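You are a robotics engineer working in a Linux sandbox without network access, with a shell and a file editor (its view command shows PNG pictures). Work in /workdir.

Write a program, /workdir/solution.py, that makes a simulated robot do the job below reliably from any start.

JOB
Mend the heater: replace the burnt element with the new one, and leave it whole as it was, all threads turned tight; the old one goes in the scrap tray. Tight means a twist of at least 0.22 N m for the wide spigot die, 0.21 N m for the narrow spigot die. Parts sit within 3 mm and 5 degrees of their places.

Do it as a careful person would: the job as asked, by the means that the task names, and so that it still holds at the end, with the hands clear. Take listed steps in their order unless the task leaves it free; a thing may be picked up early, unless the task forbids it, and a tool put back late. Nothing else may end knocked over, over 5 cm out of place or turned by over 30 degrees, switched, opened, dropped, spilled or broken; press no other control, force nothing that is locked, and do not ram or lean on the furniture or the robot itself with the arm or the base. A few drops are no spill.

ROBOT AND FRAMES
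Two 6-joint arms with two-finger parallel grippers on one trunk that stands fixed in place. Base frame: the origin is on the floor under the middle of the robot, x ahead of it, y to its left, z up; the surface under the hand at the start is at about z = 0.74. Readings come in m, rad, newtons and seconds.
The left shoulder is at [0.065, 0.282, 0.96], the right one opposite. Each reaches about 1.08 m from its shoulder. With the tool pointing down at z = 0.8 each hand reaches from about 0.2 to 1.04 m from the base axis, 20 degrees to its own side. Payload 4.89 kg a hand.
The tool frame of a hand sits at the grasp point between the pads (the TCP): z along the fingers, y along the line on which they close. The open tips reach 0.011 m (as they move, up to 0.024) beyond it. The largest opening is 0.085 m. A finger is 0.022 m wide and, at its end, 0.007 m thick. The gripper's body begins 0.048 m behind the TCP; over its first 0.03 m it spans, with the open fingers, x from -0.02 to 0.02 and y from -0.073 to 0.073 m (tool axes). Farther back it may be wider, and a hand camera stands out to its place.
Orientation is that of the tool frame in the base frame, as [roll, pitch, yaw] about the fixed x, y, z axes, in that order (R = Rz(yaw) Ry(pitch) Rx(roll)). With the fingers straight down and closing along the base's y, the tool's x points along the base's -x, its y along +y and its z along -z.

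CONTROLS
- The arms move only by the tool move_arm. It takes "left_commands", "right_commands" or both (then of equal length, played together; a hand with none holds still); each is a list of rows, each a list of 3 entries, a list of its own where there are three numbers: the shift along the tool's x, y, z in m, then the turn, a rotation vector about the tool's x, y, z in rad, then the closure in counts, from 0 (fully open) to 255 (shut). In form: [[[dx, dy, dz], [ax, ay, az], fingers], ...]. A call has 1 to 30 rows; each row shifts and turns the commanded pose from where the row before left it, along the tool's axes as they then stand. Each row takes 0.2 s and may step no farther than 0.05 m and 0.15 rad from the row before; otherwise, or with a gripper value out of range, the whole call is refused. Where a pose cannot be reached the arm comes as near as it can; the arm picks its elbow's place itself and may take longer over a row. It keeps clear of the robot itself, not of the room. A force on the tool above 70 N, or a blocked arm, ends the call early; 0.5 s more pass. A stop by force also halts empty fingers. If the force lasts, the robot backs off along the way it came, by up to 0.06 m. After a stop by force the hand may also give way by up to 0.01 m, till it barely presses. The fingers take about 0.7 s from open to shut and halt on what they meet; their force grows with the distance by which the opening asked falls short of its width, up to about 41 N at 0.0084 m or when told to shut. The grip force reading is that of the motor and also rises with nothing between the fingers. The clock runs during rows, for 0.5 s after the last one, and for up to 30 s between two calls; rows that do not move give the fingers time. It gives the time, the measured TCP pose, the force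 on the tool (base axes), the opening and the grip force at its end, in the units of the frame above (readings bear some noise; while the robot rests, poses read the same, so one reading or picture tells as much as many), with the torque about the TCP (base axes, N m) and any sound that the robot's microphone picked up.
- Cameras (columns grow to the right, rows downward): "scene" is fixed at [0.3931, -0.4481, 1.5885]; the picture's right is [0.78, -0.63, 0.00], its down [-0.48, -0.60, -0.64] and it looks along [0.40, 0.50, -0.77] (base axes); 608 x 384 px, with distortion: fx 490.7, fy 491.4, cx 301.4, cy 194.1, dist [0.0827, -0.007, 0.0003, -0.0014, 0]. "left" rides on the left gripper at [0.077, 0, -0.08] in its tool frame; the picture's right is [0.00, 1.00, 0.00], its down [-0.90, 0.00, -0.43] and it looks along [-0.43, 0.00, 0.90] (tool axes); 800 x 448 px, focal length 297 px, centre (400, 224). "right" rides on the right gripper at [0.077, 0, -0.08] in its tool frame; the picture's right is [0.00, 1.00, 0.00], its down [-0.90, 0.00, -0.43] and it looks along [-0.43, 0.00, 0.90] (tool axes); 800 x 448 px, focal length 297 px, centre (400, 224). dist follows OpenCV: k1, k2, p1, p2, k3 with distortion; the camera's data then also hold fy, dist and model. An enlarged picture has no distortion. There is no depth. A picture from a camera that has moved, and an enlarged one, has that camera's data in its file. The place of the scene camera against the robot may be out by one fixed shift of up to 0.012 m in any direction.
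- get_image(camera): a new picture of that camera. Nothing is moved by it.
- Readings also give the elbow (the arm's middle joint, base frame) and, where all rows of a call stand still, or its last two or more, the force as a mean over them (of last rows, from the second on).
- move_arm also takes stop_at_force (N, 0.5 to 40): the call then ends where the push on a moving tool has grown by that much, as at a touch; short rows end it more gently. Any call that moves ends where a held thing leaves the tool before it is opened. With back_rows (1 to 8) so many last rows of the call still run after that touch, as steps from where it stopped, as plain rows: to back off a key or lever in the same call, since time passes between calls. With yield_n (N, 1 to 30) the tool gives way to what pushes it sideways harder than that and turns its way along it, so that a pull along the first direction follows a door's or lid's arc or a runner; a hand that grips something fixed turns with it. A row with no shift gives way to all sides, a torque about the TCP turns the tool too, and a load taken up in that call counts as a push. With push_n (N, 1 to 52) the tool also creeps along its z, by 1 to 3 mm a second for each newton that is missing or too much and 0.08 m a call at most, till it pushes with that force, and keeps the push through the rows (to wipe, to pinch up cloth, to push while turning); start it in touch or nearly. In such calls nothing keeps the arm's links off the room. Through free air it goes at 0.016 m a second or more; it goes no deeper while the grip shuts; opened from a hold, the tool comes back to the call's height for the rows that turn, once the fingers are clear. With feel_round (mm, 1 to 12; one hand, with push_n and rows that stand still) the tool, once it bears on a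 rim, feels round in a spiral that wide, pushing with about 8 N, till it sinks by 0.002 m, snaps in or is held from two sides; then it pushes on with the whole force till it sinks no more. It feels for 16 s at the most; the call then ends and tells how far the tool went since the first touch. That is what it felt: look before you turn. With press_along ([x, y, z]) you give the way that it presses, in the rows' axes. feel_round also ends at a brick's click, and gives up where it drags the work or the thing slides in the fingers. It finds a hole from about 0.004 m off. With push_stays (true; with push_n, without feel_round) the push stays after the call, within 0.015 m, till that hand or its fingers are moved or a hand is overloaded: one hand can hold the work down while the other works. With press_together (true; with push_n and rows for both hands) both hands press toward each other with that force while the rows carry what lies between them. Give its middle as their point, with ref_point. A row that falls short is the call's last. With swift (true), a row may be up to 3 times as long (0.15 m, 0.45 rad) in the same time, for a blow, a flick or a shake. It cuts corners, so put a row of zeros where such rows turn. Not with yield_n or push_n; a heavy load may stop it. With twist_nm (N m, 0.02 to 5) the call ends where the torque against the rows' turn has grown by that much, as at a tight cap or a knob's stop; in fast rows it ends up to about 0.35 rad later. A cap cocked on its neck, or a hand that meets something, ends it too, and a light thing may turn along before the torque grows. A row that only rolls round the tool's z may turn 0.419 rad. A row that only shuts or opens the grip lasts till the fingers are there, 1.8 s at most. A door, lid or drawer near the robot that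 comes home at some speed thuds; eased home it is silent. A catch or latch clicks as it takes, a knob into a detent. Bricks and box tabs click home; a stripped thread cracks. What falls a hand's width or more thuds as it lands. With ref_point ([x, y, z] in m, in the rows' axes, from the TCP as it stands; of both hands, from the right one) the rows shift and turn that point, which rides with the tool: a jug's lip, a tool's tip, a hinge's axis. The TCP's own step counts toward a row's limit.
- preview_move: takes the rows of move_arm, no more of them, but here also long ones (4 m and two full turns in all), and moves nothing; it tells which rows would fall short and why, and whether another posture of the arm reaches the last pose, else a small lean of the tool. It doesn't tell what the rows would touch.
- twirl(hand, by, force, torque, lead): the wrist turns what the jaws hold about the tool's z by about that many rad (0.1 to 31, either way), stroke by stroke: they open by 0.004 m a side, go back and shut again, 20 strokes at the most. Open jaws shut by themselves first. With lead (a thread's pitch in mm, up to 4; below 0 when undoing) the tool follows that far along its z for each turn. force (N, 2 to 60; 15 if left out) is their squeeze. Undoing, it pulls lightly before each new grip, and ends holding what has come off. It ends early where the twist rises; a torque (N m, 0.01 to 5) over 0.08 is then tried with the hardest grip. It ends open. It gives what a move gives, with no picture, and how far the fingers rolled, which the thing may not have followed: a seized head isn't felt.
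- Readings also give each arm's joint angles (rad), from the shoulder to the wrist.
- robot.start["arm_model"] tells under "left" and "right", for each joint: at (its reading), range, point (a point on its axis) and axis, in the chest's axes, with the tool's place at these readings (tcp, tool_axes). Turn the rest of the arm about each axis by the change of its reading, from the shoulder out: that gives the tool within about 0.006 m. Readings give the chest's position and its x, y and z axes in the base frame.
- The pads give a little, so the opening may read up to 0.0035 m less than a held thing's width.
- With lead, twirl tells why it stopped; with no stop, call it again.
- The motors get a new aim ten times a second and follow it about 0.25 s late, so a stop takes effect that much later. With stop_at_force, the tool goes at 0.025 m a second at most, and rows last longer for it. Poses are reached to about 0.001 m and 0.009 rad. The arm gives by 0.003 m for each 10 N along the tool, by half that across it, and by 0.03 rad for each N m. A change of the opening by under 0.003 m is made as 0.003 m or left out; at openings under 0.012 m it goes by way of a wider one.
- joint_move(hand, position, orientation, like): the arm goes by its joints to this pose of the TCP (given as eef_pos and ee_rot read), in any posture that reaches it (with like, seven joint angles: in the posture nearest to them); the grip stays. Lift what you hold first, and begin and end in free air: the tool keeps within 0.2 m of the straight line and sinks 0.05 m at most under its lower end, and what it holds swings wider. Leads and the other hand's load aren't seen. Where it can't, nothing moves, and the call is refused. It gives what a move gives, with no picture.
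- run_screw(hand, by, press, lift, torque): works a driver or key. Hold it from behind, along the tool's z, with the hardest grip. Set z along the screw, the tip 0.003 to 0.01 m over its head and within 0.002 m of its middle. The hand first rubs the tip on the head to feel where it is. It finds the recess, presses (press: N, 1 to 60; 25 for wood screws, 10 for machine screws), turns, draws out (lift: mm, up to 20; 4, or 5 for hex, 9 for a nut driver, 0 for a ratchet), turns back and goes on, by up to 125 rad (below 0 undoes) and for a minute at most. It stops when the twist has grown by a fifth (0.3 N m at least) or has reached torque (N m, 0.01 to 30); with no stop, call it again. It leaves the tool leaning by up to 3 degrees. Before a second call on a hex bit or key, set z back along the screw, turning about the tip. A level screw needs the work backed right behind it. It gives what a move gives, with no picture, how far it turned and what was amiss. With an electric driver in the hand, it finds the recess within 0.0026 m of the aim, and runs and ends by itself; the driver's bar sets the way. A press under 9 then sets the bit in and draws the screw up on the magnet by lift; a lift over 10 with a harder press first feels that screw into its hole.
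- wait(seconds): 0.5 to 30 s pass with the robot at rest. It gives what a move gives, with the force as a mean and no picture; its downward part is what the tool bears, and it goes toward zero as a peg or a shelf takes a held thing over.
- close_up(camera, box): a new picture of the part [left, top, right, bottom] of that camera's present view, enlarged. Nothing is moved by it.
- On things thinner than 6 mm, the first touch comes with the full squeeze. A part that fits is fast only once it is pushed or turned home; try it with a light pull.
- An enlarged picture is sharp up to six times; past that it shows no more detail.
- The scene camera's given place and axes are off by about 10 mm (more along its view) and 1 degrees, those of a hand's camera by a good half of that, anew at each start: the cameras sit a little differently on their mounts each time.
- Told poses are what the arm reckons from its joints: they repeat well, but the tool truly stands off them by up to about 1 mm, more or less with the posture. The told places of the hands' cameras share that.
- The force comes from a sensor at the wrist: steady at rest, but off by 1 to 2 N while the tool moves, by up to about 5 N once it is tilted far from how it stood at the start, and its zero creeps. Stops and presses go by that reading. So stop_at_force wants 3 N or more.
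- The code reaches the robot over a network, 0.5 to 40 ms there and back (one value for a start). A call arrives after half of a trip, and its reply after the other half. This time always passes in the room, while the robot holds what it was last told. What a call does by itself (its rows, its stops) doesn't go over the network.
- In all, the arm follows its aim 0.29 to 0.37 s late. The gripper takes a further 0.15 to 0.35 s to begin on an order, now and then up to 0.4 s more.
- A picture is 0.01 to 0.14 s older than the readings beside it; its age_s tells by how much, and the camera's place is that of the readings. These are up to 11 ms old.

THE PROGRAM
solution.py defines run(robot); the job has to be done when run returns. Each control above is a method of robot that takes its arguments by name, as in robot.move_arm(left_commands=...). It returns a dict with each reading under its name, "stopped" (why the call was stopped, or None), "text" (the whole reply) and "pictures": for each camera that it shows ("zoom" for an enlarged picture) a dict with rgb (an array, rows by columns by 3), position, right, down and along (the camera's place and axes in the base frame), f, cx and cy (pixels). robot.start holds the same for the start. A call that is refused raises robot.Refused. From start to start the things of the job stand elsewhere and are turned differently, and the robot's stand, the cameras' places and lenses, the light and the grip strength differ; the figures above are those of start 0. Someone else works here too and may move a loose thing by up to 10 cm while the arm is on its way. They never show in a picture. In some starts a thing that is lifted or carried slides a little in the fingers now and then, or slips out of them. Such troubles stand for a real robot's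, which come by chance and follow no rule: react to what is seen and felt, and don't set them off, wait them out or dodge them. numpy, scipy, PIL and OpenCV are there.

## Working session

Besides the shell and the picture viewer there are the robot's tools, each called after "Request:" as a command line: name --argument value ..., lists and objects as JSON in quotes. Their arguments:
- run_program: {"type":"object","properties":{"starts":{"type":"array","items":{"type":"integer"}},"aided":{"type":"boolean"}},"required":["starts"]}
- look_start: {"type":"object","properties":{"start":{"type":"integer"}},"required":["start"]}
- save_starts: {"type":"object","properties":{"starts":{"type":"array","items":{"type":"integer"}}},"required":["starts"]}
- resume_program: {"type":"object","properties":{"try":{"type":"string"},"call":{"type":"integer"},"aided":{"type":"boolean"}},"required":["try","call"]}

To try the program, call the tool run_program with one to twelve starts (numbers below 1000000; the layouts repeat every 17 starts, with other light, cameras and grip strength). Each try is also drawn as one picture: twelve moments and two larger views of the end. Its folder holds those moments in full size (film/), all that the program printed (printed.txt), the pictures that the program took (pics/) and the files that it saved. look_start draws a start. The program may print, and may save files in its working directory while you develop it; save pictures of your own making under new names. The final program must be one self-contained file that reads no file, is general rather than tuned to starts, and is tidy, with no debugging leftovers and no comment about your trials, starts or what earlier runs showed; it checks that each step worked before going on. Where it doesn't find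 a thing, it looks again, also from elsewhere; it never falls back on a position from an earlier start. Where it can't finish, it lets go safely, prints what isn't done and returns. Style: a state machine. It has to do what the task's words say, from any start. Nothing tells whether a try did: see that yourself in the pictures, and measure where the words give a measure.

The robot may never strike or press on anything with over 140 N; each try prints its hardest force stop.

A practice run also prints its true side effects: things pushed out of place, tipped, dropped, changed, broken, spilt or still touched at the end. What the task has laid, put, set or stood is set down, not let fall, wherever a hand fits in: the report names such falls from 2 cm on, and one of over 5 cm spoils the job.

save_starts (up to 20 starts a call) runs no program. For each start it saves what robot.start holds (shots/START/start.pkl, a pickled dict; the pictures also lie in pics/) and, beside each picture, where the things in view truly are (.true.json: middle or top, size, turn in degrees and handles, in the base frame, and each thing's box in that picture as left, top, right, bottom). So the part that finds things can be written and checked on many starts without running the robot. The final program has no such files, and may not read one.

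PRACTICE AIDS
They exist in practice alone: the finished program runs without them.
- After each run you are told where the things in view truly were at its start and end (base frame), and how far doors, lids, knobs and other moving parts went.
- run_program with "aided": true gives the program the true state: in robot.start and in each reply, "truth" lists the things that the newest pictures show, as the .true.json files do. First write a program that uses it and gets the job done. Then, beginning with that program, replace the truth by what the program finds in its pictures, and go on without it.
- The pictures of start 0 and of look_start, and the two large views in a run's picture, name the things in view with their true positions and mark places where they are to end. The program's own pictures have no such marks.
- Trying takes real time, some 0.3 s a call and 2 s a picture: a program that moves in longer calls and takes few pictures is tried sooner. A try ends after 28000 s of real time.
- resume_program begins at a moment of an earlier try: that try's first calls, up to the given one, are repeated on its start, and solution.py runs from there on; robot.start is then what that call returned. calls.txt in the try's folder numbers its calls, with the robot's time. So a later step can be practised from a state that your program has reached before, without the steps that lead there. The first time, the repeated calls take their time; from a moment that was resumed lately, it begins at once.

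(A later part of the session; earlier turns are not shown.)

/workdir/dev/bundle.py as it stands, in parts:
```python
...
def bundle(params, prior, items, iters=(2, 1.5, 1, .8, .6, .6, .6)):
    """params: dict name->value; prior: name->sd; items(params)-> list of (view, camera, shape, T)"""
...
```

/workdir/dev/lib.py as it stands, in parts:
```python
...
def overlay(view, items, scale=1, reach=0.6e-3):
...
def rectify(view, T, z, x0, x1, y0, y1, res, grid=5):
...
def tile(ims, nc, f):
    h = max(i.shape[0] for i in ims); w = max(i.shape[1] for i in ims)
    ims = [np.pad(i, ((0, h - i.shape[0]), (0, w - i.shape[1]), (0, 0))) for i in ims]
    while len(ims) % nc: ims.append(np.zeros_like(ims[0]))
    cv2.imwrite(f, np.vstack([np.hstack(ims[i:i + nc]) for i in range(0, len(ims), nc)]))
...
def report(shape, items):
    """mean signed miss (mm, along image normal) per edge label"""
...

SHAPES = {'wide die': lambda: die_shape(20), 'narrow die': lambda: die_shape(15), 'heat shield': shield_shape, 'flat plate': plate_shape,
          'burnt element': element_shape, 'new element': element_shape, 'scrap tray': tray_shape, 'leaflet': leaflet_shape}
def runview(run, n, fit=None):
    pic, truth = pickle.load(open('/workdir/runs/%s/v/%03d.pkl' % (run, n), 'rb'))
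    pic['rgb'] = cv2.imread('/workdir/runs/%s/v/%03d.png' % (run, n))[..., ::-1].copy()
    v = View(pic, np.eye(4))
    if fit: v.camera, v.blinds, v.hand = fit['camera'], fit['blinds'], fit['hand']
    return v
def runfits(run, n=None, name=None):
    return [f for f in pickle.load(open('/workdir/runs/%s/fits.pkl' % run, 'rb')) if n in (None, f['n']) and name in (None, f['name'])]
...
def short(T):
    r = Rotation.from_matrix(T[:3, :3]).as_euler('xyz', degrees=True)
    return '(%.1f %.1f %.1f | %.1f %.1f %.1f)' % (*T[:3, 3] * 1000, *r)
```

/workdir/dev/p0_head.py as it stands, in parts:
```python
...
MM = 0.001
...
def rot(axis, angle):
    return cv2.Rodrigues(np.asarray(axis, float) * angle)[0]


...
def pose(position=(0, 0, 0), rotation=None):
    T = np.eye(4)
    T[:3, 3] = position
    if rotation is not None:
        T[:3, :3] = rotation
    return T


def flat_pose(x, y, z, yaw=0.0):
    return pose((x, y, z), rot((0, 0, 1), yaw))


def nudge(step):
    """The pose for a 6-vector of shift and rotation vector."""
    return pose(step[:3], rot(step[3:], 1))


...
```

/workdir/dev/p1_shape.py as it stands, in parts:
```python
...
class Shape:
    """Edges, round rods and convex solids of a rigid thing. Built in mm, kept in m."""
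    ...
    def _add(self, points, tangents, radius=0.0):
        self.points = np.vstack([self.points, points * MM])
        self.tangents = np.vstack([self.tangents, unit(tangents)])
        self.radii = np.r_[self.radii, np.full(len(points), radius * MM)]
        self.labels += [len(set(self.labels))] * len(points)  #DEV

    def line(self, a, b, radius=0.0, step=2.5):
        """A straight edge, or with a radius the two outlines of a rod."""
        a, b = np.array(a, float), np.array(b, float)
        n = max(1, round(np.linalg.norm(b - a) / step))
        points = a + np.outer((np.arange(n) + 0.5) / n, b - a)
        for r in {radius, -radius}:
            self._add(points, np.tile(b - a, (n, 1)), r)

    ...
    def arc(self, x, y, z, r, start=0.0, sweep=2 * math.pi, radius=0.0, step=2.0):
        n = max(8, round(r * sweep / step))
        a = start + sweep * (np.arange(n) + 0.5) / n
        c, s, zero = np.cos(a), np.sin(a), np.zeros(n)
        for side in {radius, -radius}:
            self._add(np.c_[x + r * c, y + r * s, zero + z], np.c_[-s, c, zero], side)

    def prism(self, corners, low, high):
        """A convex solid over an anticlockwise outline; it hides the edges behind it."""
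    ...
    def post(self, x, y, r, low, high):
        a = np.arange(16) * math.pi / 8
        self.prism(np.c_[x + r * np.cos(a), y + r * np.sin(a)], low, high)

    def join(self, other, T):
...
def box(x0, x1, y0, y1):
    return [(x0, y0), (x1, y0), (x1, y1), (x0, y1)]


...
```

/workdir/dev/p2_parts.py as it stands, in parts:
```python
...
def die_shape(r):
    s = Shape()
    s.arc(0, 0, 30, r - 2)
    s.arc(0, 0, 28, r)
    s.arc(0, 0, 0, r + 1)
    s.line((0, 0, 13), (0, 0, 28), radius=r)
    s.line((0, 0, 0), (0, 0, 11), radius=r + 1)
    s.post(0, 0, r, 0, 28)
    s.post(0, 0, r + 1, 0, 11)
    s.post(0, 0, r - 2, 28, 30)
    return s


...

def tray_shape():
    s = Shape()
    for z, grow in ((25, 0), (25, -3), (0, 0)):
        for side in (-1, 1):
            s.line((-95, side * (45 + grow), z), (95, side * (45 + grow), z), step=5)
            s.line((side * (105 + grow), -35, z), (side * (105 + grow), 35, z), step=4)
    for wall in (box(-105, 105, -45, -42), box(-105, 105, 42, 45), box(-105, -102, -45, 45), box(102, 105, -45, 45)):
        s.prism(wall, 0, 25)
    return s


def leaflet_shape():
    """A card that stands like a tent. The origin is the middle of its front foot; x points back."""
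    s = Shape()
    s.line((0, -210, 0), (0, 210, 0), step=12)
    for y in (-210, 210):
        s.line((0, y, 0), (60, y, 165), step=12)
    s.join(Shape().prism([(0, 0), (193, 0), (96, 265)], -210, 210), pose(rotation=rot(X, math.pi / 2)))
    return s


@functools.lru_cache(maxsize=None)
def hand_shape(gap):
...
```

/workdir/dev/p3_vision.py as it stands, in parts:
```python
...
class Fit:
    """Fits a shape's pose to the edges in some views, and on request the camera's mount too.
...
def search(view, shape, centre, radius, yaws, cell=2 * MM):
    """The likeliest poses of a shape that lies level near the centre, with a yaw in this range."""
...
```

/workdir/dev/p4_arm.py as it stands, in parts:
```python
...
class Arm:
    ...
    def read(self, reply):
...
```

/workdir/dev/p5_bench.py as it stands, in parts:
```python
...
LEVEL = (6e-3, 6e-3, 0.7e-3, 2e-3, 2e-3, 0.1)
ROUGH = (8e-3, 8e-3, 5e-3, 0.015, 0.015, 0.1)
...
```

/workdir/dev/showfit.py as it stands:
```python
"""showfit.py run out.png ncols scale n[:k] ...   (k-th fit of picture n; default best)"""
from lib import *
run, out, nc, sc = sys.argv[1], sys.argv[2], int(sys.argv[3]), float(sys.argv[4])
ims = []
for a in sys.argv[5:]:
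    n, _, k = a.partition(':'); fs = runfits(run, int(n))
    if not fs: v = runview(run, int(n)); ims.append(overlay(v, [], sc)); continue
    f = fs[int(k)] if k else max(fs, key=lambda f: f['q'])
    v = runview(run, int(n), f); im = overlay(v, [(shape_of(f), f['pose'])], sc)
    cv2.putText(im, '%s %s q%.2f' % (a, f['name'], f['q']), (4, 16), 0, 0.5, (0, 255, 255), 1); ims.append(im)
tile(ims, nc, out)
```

View /tmp/a.png

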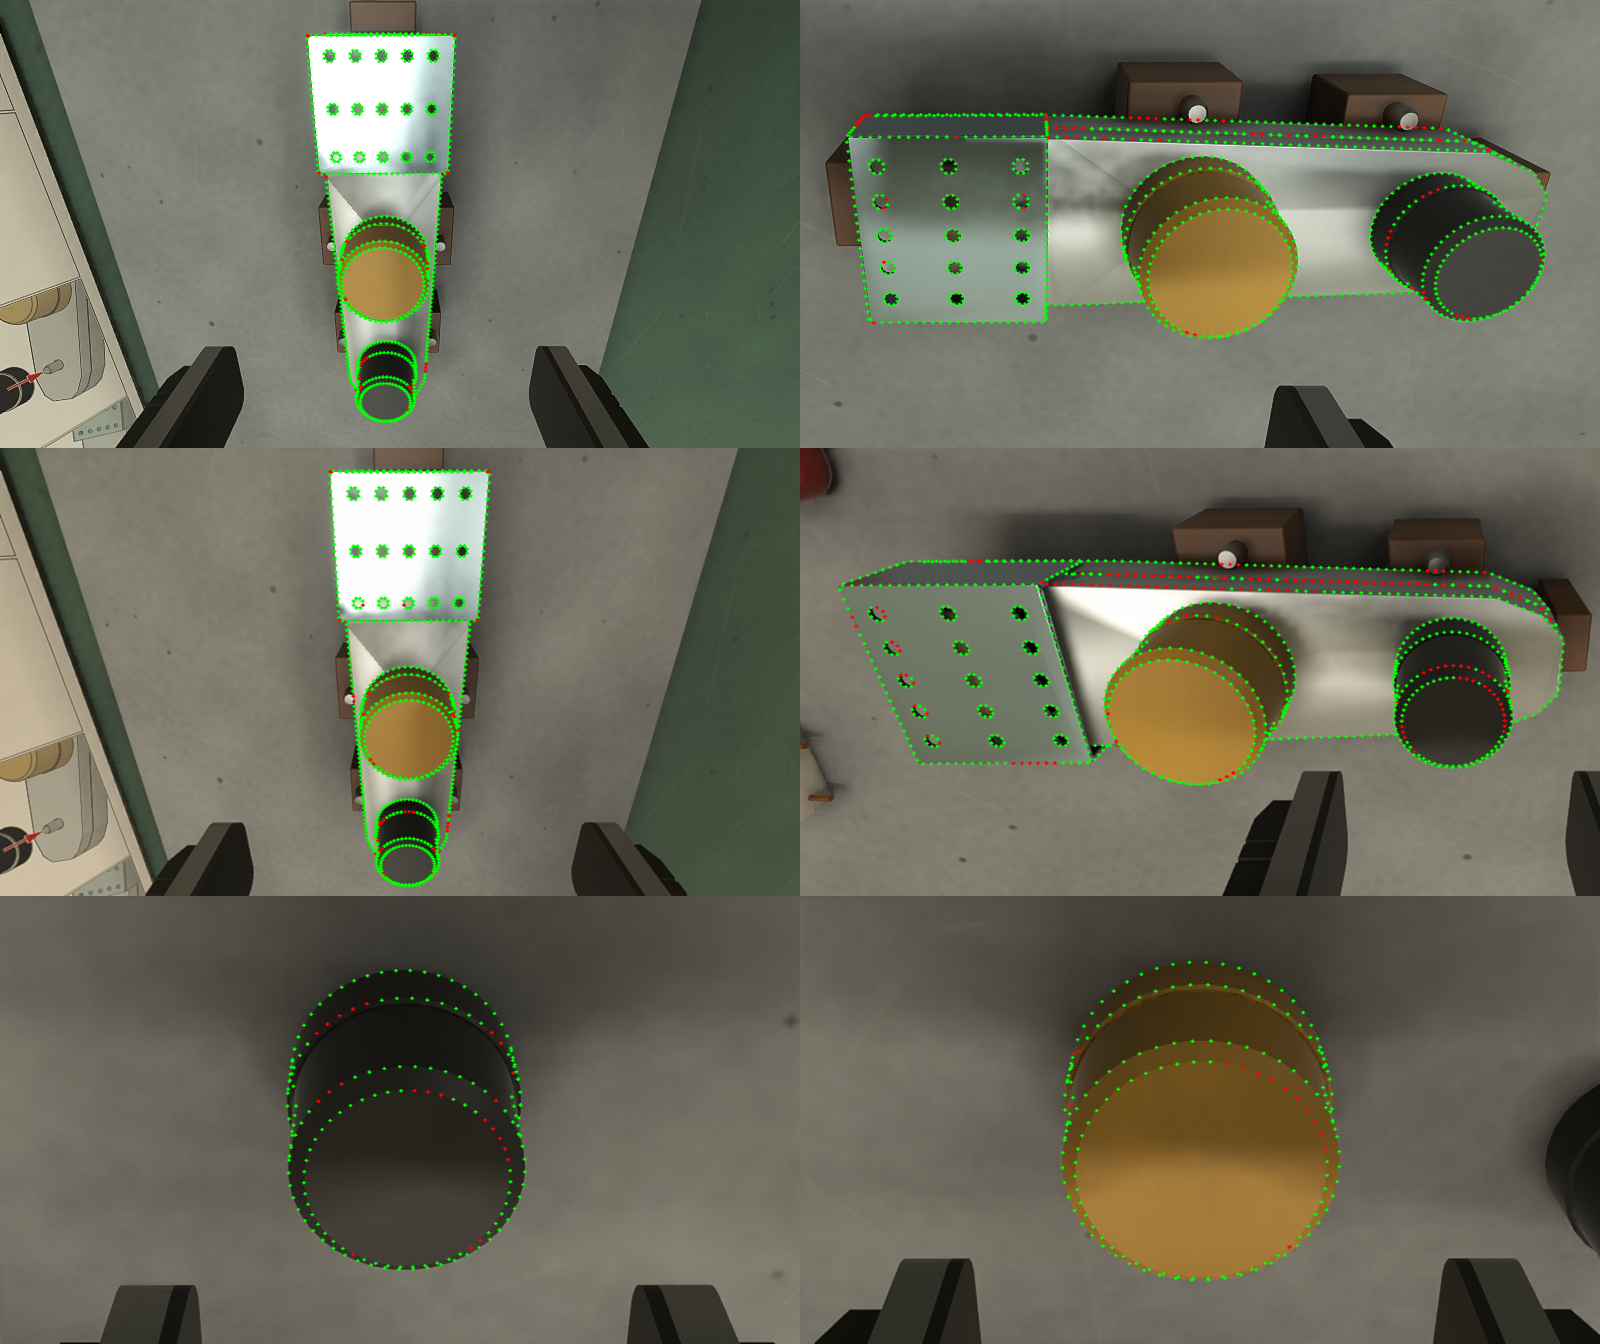

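```bash
cd /workdir/dev; python3 - <<'EOF'
import cv2
a=cv2.imread('/workdir/runs/010_start1/v/016.png'); b=cv2.imread('/workdir/runs/010_start1/v/007.png'); c=cv2.imread('/workdir/runs/010_start1/v/022.png')
import numpy as np
g=lambda i:(255*(i/255.)**0.7).astype(np.uint8)
x=np.vstack([cv2.resize(g(a[60:260,400:800]),None,fx=4,fy=4,interpolation=cv2.INTER_CUBIC),cv2.resize(g(b[70:220,0:400]),None,fx=4,fy=4,interpolation=cv2.INTER_CUBIC)])
cv2.imwrite('/tmp/a.png',x)
EOF
```

```text
(no output)
```

View /tmp/a.png

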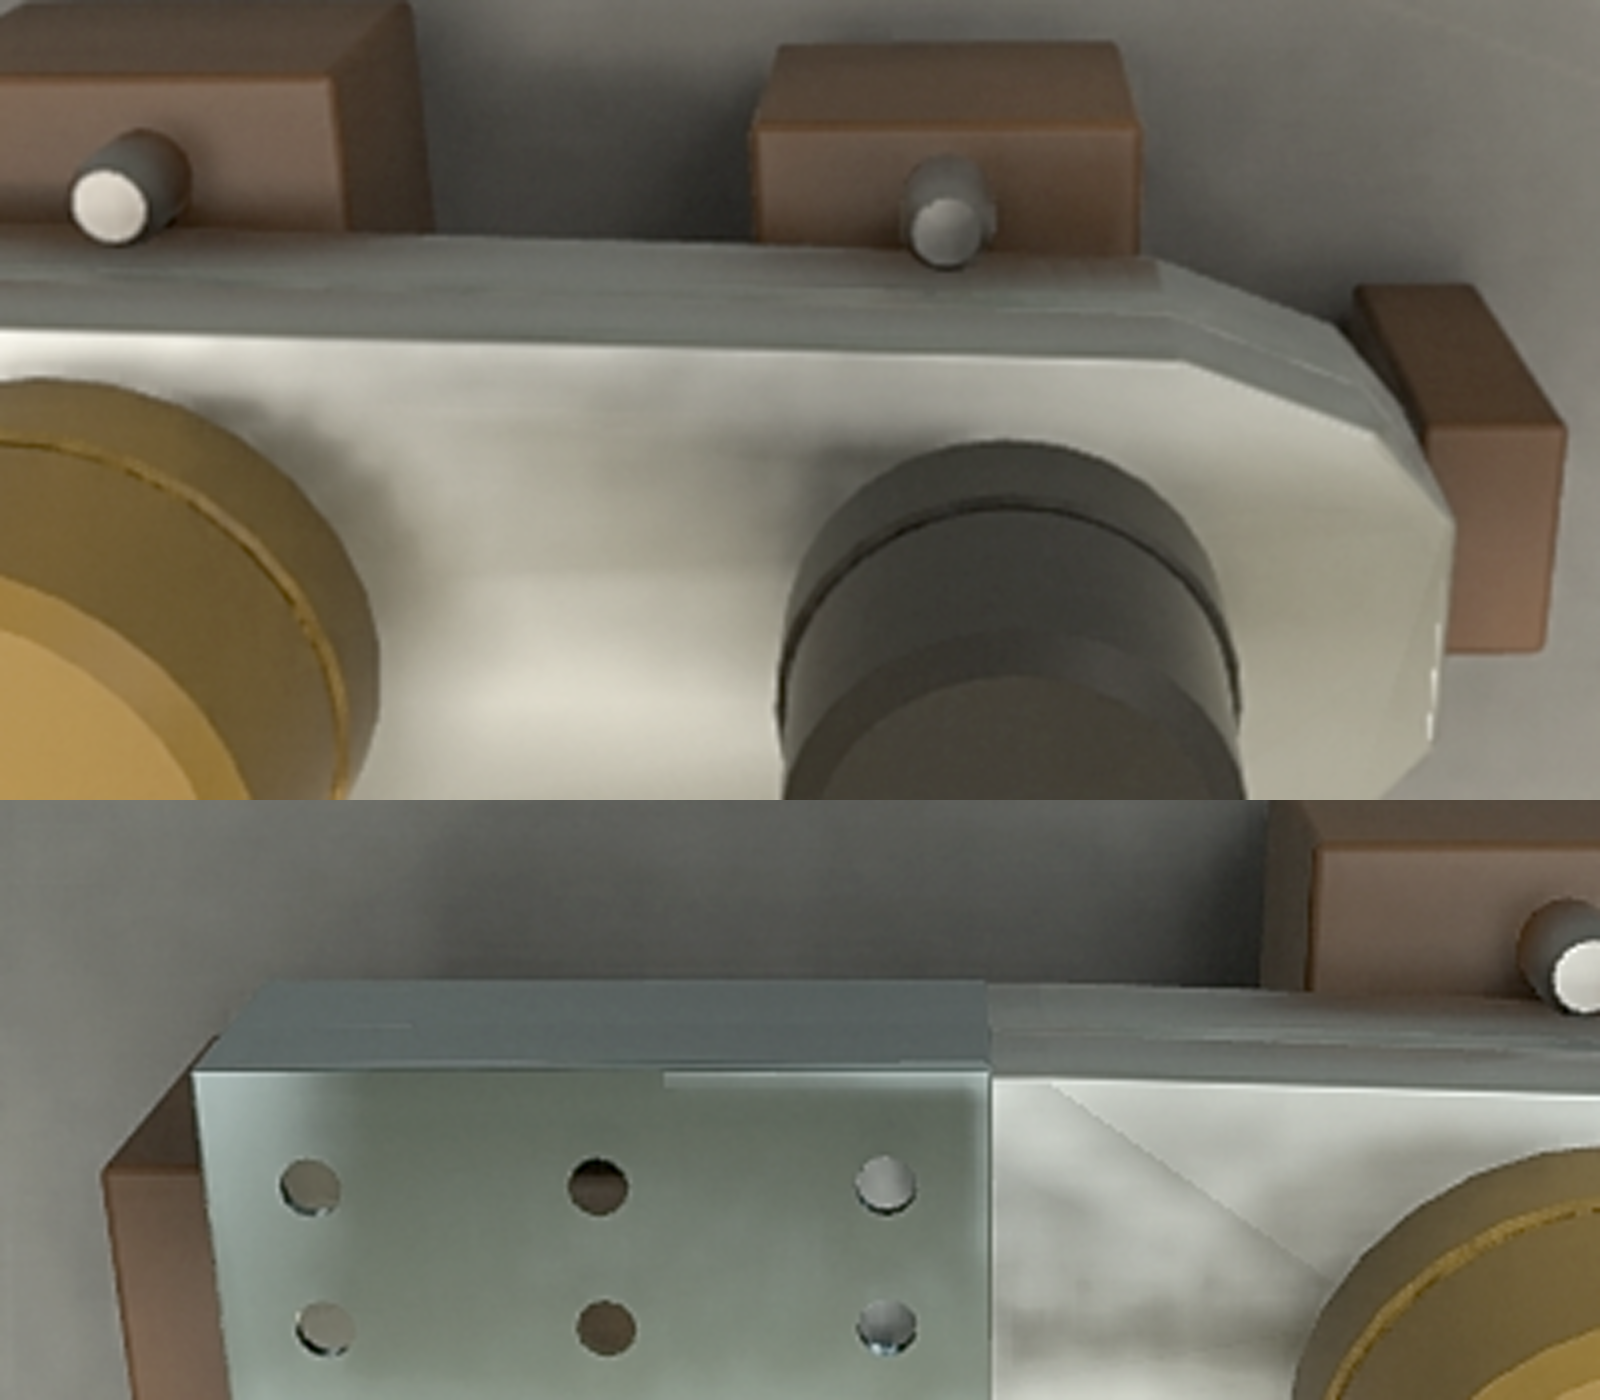

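```bash
cd /workdir/runs/010_start1; tail -n 8 calls.txt | cut -c1-600; ls film; cd ../../dev; cat > ck.py <<'EOF'
from lib import *
import types, enum
class R:  # stand-in robot
    class Refused(Exception): pass
class Loader(pickle.Unpickler):
    def persistent_load(self, p): return R if p[0] == 'robot' else eval(p[1])
def load(f): return Loader(open('/workdir/runs/' + f, 'rb')).load()
EOF
python3 - <<'EOF'
import sys; sys.path.insert(0,'/workdir/dev')
from ck import *
for f in ('182_UNCLIP','185_RECOVER'):
    job,st,_,_=load('010_start1/ck/%s.pkl'%f)
    for a in job.arms: print(f,a.side,short(a.tool),a.wrist,a.gap); 
print(job.left.text)
EOF
```

```text
178 304.8 s move_arm
179 305.7 s move_arm
180 306.6 s move_arm
181 307.5 s move_arm
182 309.5 s move_arm
183 310.4 s move_arm
184 312.1 s move_arm
185 318.0 s move_arm
00_0s.png
01_18s.png
02_45s.png
03_64s.png
04_83s.png
05_101s.png
06_128s.png
07_151s.png
08_182s.png
09_215s.png
10_271s.png
11_318s.png
182_UNCLIP left (518.2 359.3 1030.1 | 179.9 0.1 -179.9) -0.161 0.0504
182_UNCLIP right (683.5 -26.6 815.6 | -180.0 0.1 90.1) 1.95 0.0561
185_RECOVER left (683.6 33.1 1122.3 | 179.8 35.0 90.4) -1.344 0.0
185_RECOVER right (683.5 -26.6 815.6 | -180.0 0.1 90.1) 1.95 0.0561
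time_s: 318.0
left_eef_pos: [0.6836, 0.0331, 1.1223]
left_ee_rot: [3.138, 0.611, 1.578]
left_contact_force: [1.4, -0.5, 0.2]
left_ft_torque: [0.03, 0.12, -0.09]
left_finger_gap: 0.0
left_grasp_force: 26.7
left_joint angles: [0.178, 0.405, 0.0, 1.278, 1.815, 0.972, -1.344]
left_elbow: [0.2228, 0.384, 1.351]
left hand out of reach, approached as far as the arm can: row 19 (row 19: the arm would meet the other arm; short by 0.037 m and 0.0 rad)
right_eef_pos: [0.6834, -0.0266, 0.8156]
right_ee_rot: [-3.141, 0.002, 1.573]
right_contact_force: [-0.8, 0.8, 0.3]
right_ft_torque: [-0.08, -0.05, -0.01]
right_finger_gap: 0.0561
right_grasp_force: 33.7
right_joint angles: [0.38, 0.763, 0.0, 1.37, 2.133, 1.573, 1.95]
right_elbow: [0.3299, -0.304, 1.267]
left joints allow a turn about the tool's z of: [1.571, -4.363]
chest position: [-0.0002, -0.0001, 0.96]
chest axes: [[1.0, 0.0, 0.0], [0.0, 1.0, 0.0], [0.0, 0.0, 1.0]]
```

```bash
cd /workdir/dev; python3 showfit.py 010_start1 /tmp/a.png 2 1 3:4 4:2 5:1 1 2 22
```

```text
(no output)
```

View /tmp/a.png

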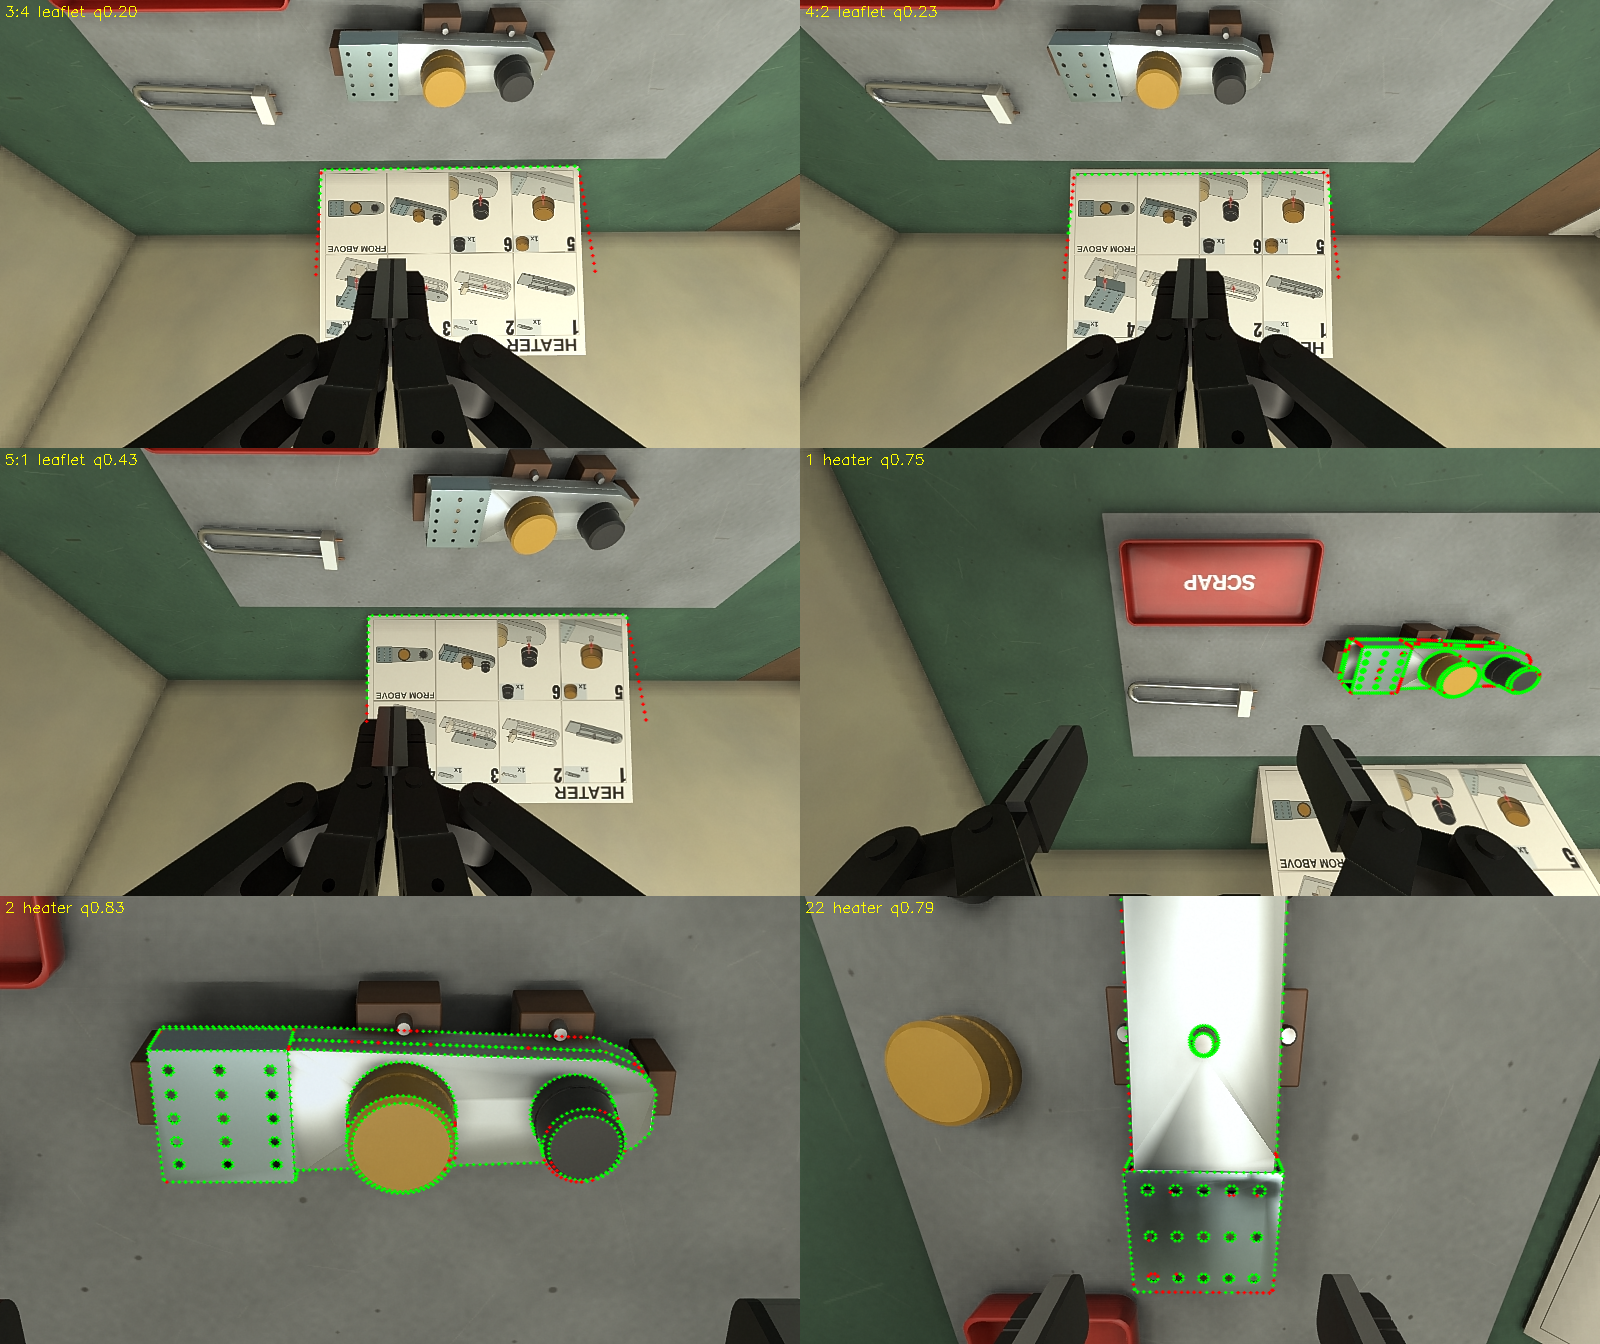

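```bash
cd /workdir/dev; cat > b2.py <<'EOF'
from bundle import *
run = '010_start1'
M = nudge(np.array([4.07, -1.17, -1.25, -12.94, .26, -2.2]) * MM)
def V(n):
    v = runview(run, n, runfits(run, n)[0]); v.blinds = v.hand; return v
def seg(s, a, b, n, r=0):
    a, b = np.array(a, float), np.array(b, float)
    for k in {r, -r}: s._add(a + np.outer((np.arange(n) + .5) / n, b - a), np.tile(b - a, (n, 1)), k)
vs = [V(n) for n in (3, 4, 5)]
def leaf(p):
    s = Shape(); seg(s, (0, -p['w'], 0), (0, p['w'], 0), 30); seg(s, (p['dx'], -p['w'], p['h']), (p['dx'], p['w'], p['h']), 30)
    for y in (-1, 1): seg(s, (0, y * p['w'], 0), (p['dx'], y * p['w'], p['h']), 24)
    return [(v, v.told @ M, s, flat_pose(p['x'] * MM, p['y'] * MM, .7394, p['a'] * MM)) for v in vs]
p = bundle(dict(w=210, dx=134, h=265, x=881, y=79, a=0), dict(w=5, dx=30, h=5, x=9, y=9, a=20), leaf, (20, 14, 10, 7, 5, 3, 2, 1))
ims = [overlay(v, [(s, T)]) for v, c, s, T in leaf(p)]
v = V(1); v.camera = v.told @ M
T = flat_pose(.599, -.203, .7494, math.pi / 2)
ims.append(rectify(v, T, 25, -120, 120, -67, 67, 0.3, 5))
v = V(14); v.camera = v.told @ M
ims.append(rectify(v, T, 25, -120, 120, -67, 67, 0.3, 5))
ims.append(rectify(v, flat_pose(.7493, -.1651, .7494, math.radians(-93)), 4, -30, 170, -56, 56, 0.25, 5))
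tile(ims, 2, '/tmp/a.png')
EOF
python3 b2.py
```

```text
w=212.62(0.20)  dx=146.31(0.83)  h=258.68(0.41)  x=886.57(0.16)  y=78.81(0.21)  a=9.59(1.23)
support [0.86, 0.95, 0.88]
```

View /tmp/a.png

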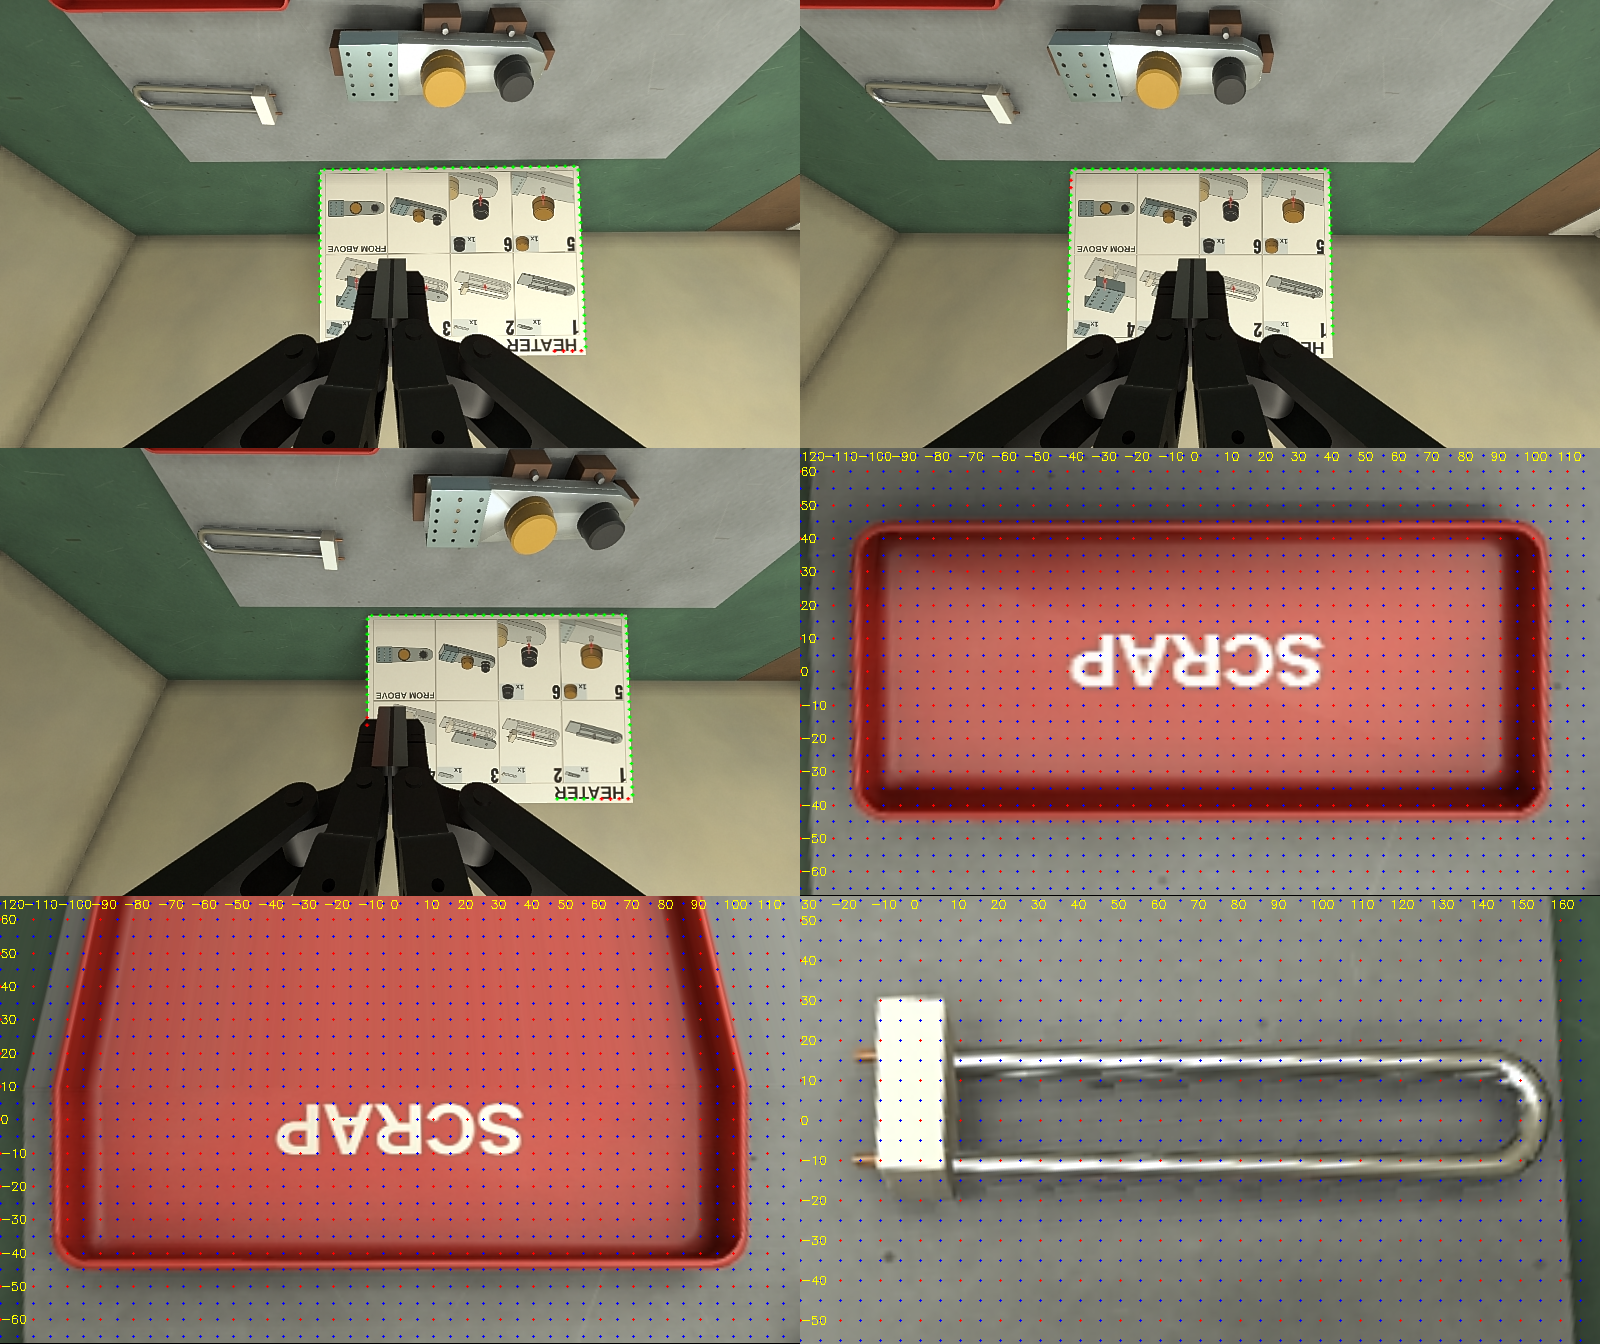

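```bash
cd /workdir/dev; python3 - <<'EOF'
import re
def sub(f, a, b, n=1):
    s = open(f).read(); assert a in s, (f, a); open(f, 'w').write(s.replace(a, b) if n == 0 else s.replace(a, b, n))
sub('p2_parts.py', '''    s.arc(0, 0, 30, r - 2)
    s.arc(0, 0, 28, r)
    s.arc(0, 0, 0, r + 1)
    s.line((0, 0, 13), (0, 0, 28), radius=r)
    s.line((0, 0, 0), (0, 0, 11), radius=r + 1)
    s.post(0, 0, r, 0, 28)
    s.post(0, 0, r + 1, 0, 11)
    s.post(0, 0, r - 2, 28, 30)
''', '''    s.arc(0, 0, 30, r - 2)
    s.arc(0, 0, 27.8, r)
    s.arc(0, 0, 10.2, r + 1.4)
    s.arc(0, 0, 0.2, r + 1.4)
    s.line((0, 0, 13), (0, 0, 27), radius=r)
    s.line((0, 0, 0), (0, 0, 10), radius=r + 1.4)
    s.post(0, 0, r, 0, 27.8)
    s.post(0, 0, r + 1.4, 0, 10.2)
    s.post(0, 0, r - 2, 27.8, 30)
''')
sub('p5_bench.py', 'die_shape(20)', 'die_shape(19.55)'); sub('p5_bench.py', 'die_shape(15)', 'die_shape(14.55)')
sub('lib.py', 'die_shape(20)', 'die_shape(19.55)'); sub('lib.py', 'die_shape(15)', 'die_shape(14.55)')
s = open('p2_parts.py').read()
a, b = s.index('def tray_shape'), s.index('@functools')
s = s[:a] + '''def tray_shape():
    s = Shape()
    for length, width in ((102.4, 43.4), (99.4, 40.4)):
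        for side in (-1, 1):
            s.line((-92, side * width, 24), (92, side * width, 24), step=6)
            s.line((side * length, -33, 24), (side * length, 33, 24), step=3)
    for wall in (box(-102, 102, -43, -39), box(-102, 102, 39, 43), box(-102, -98, -43, 43), box(98, 102, -43, 43)):
        s.prism(wall, 0, 24)
    return s


def leaflet_shape():
    """A card that leans back on a stand. The origin is the middle of its foot; x points back."""
    s = Shape()
    s.line((0, -211, 0), (0, 211, 0), step=12)
    for y in (-211, 211):
        s.line((0, y, 0), (140, y, 250), step=12)
    s.join(Shape().prism([(0, 0), (193, 0), (148, 265)], -211, 211), pose(rotation=rot(X, math.pi / 2)))
    return s


''' + s[b:]
open('p2_parts.py', 'w').write(s)
EOF
cat > b3.py <<'EOF'
from bundle import *
run = '010_start1'
M = nudge(np.array([4.07, -1.17, -1.25, -12.94, .26, -2.2]) * MM)
def V(n):
    v = runview(run, n, runfits(run, n)[0]); v.blinds = v.hand; v.camera = v.told @ M; return v
for n in (3, 4, 5):
    v = V(n); s = leaflet_shape()
    for T in search(v, s, np.array([.875, .04, .74]), .1, (-.14, .14))[:5]:
        f = Fit(s, T, [v], ROUGH, 5 * MM); print(n, short(f.pose), round(f.quality, 2))
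for n in (1, 14):
    v = V(n); s = tray_shape()
    for T in search(v, s, np.array([.65, -.2, .7494]), .22, (0, math.pi))[:5]:
        f = Fit(s, T, [v], LEVEL, 5 * MM); print(n, short(f.pose), round(f.quality, 2), round(f.share, 2))
report(s, [(V(n), Fit(s, flat_pose(.599, -.203, .7494, math.pi / 2), [V(n)], LEVEL).pose) for n in (1, 14)])
EOF
python3 b3.py
```

```text
3 (883.9 78.0 742.0 | 0.2 0.4 0.8) 0.98
3 (875.6 79.8 732.7 | -0.5 0.6 -0.4) 0.94
3 (876.7 84.6 739.0 | -0.6 -0.5 -2.8) 0.3
3 (893.1 90.7 738.5 | -0.5 -0.3 -1.9) 0.64
3 (867.3 70.9 740.8 | 0.1 0.1 0.2) 0.53
4 (876.3 79.6 732.5 | -0.3 0.6 -0.2) 0.94
4 (883.2 78.2 742.7 | -0.0 0.4 0.5) 0.98
4 (879.9 71.9 738.4 | 0.4 -0.1 3.4) 0.33
4 (867.3 85.4 741.1 | -0.3 0.3 -0.2) 0.44
4 (868.7 -32.0 740.0 | 0.0 0.0 0.0) 0.26
5 (873.9 79.3 734.1 | -0.7 0.6 -0.7) 0.91
5 (884.4 78.4 741.3 | 0.2 0.4 0.8) 0.95
5 (866.4 67.7 741.5 | 0.3 0.2 0.3) 0.57
5 (867.7 -40.0 740.4 | 0.1 0.2 0.2) 0.38
5 (867.4 90.2 740.4 | -0.0 0.0 0.0) 0.21
1 (600.6 -200.0 749.6 | -0.0 0.0 90.1) 0.28 1.0
1 (600.6 -217.6 749.6 | -0.0 0.0 90.0) 0.25 1.0
1 (595.2 -210.6 749.3 | 0.0 0.0 92.3) 0.26 1.0
1 (733.9 -278.1 749.5 | 0.0 -0.0 1.2) 0.22 1.0
1 (792.8 -220.5 749.4 | -0.0 0.0 90.2) 0.28 1.0
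14 (740.5 -273.0 749.2 | 0.0 0.0 0.0) 0.28 0.8
14 (685.9 -215.6 749.4 | -0.0 -0.0 87.1) 0.18 1.0
14 (603.0 -200.1 749.3 | 0.0 0.0 90.2) 0.43 0.58
14 (598.9 -200.0 749.3 | -0.0 0.0 88.9) 0.52 0.56
14 (794.2 -216.9 749.4 | 0.0 -0.0 89.5) 0.26 0.82
0 [-89. -43.  24.] [ 89. -43.  24.]  y+2.7(100%) y+0.1(100%)
1 [-102.  -32.   24.] [-102.   32.   24.]  x+0.1(100%) x-0.0(100%)
2 [-89.  43.  24.] [89. 43. 24.]  y+0.6(100%)
3 [102. -32.  24.] [102.  32.  24.]  x-0.1(100%) x+0.0(100%)
4 [-89. -40.  24.] [ 89. -40.  24.]  y-0.3(100%) y-0.7(100%)
5 [-99. -32.  24.] [-99.  32.  24.]  x-2.9(100%) x+0.6(35%)
6 [-89.  40.  24.] [89. 40. 24.]  y-0.3(100%)
7 [ 99. -32.  24.] [99. 32. 24.]  x-1.2(100%) x-0.5(85%)
```

```bash
cd /workdir/dev; python3 - <<'EOF'
import cv2, numpy as np
R='/workdir/runs/010_start1/v/'
a=cv2.imread(R+'001.png')[70:200,300:540]; b=cv2.imread(R+'014.png')[0:110,230:580]
c=cv2.imread('/workdir/shots/6/pics/000_right.png') if False else None
x=[cv2.resize(a,None,fx=6,fy=6,interpolation=cv2.INTER_CUBIC),cv2.resize(b,None,fx=4.1,fy=4.1,interpolation=cv2.INTER_CUBIC)]
w=min(i.shape[1] for i in x)
cv2.imwrite('/tmp/a.png',np.vstack([i[:,:w] for i in x]))
EOF
ls /workdir/shots/6 /workdir/shots/6/pics; cat t2.py
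```

```text
/workdir/shots/6:
pics
start.pkl

/workdir/shots/6/pics:
000_left.json
000_left.png
000_left.true.json
000_right.json
000_right.png
000_right.true.json
000_scene.json
000_scene.png
000_scene.true.json
exec(open('/workdir/dev/lib.py').read())
import json,time
S = Shape().join(die_shape(20), pose((0, 0, 0.024))).join(die_shape(15), pose((0.066, 0, 0.024))).join(shield_shape(), pose((-0.068, 0, 0.0075))).join(plate_shape(), pose((0, 0, 0.014)))
E_, TR, LF = element_shape(), tray_shape(), leaflet_shape()
ims=[]
for st in range(17):
    s=pickle.load(open(f'/workdir/shots/{st}/start.pkl','rb')); T={}
    for f in glob.glob(f'/workdir/shots/{st}/pics/*.true.json'):
        for t in json.load(open(f))['things']: T[t['name']]=t
    w=T['wide spigot die']['centre']; e=T['element']; a=math.radians(e['yaw']); tr=T['scrap tray']
    true={'heater':flat_pose(w[0],w[1],.78,math.pi/2),'el':flat_pose(e['centre'][0]+.075*math.cos(a),e['centre'][1]+.075*math.sin(a),.75,a+math.pi),'tray':flat_pose(*tr['centre'][:2],.75,math.radians(tr['yaw'])),'leaf':flat_pose(w[0]+.19,w[1]+.02,.74,0)}
    for side,names in (('right',('heater','el','tray','leaf')),('left',('heater',))):
        tool=pose(s[side+'_eef_pos'],Rotation.from_euler('xyz',s[side+'_ee_rot']).as_matrix())
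        h=hand_shape(85); v=View(s['pictures'][side],np.eye(4),[move_solid(tool,p) for p in h.solids[:6]]); out=[];its=[]
        for n in names:
            sh={'heater':S,'el':E_,'tray':TR,'leaf':LF}[n]; t0=time.time(); res=[]
            for k,c in enumerate(search(v,sh,(.75,-.05,true[n][2,3]),.35,math.pi if n=='tray' else 2*math.pi)):
                if k>=5: break
                f=Fit(sh,c,[v],[.006,.006,.005,.015,.015,.05],reach=.005); d=offset(true[n],f.pose)
                res.append((np.linalg.norm(d[:2])<(.04 if n=='leaf' else .02) and abs(wrap(d[5]*(2 if n=='tray' else 1)))<.2,k,v.score,f.quality,f.share,f.pose))
            good=max([r for r in res if r[0]],key=lambda r:r[3],default=None); bad=max([r for r in res if not r[0]],key=lambda r:r[3],default=None)
            out.append(n+' '+' | '.join('--' if r is None else '#%d s%.2f q%.2f v%.2f'%r[1:5] for r in (good,bad))+' %.1fs'%(time.time()-t0))
            if good: its.append((sh,good[5]))
        print(st,side[0],' ; '.join(out),flush=True)
        if side=='right' and st in (1,2,4,12):
            im=overlay(v,its)
            for p in v.project(apply(tool,h.points[h.points[:,2]>-.1])): 
                if abs(p).max()<2000: cv2.circle(im,(int(p[0]),int(p[1])),1,(255,255,0),-1)
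            ims.append(im)
tile(ims,2,'/tmp/a.png')
```

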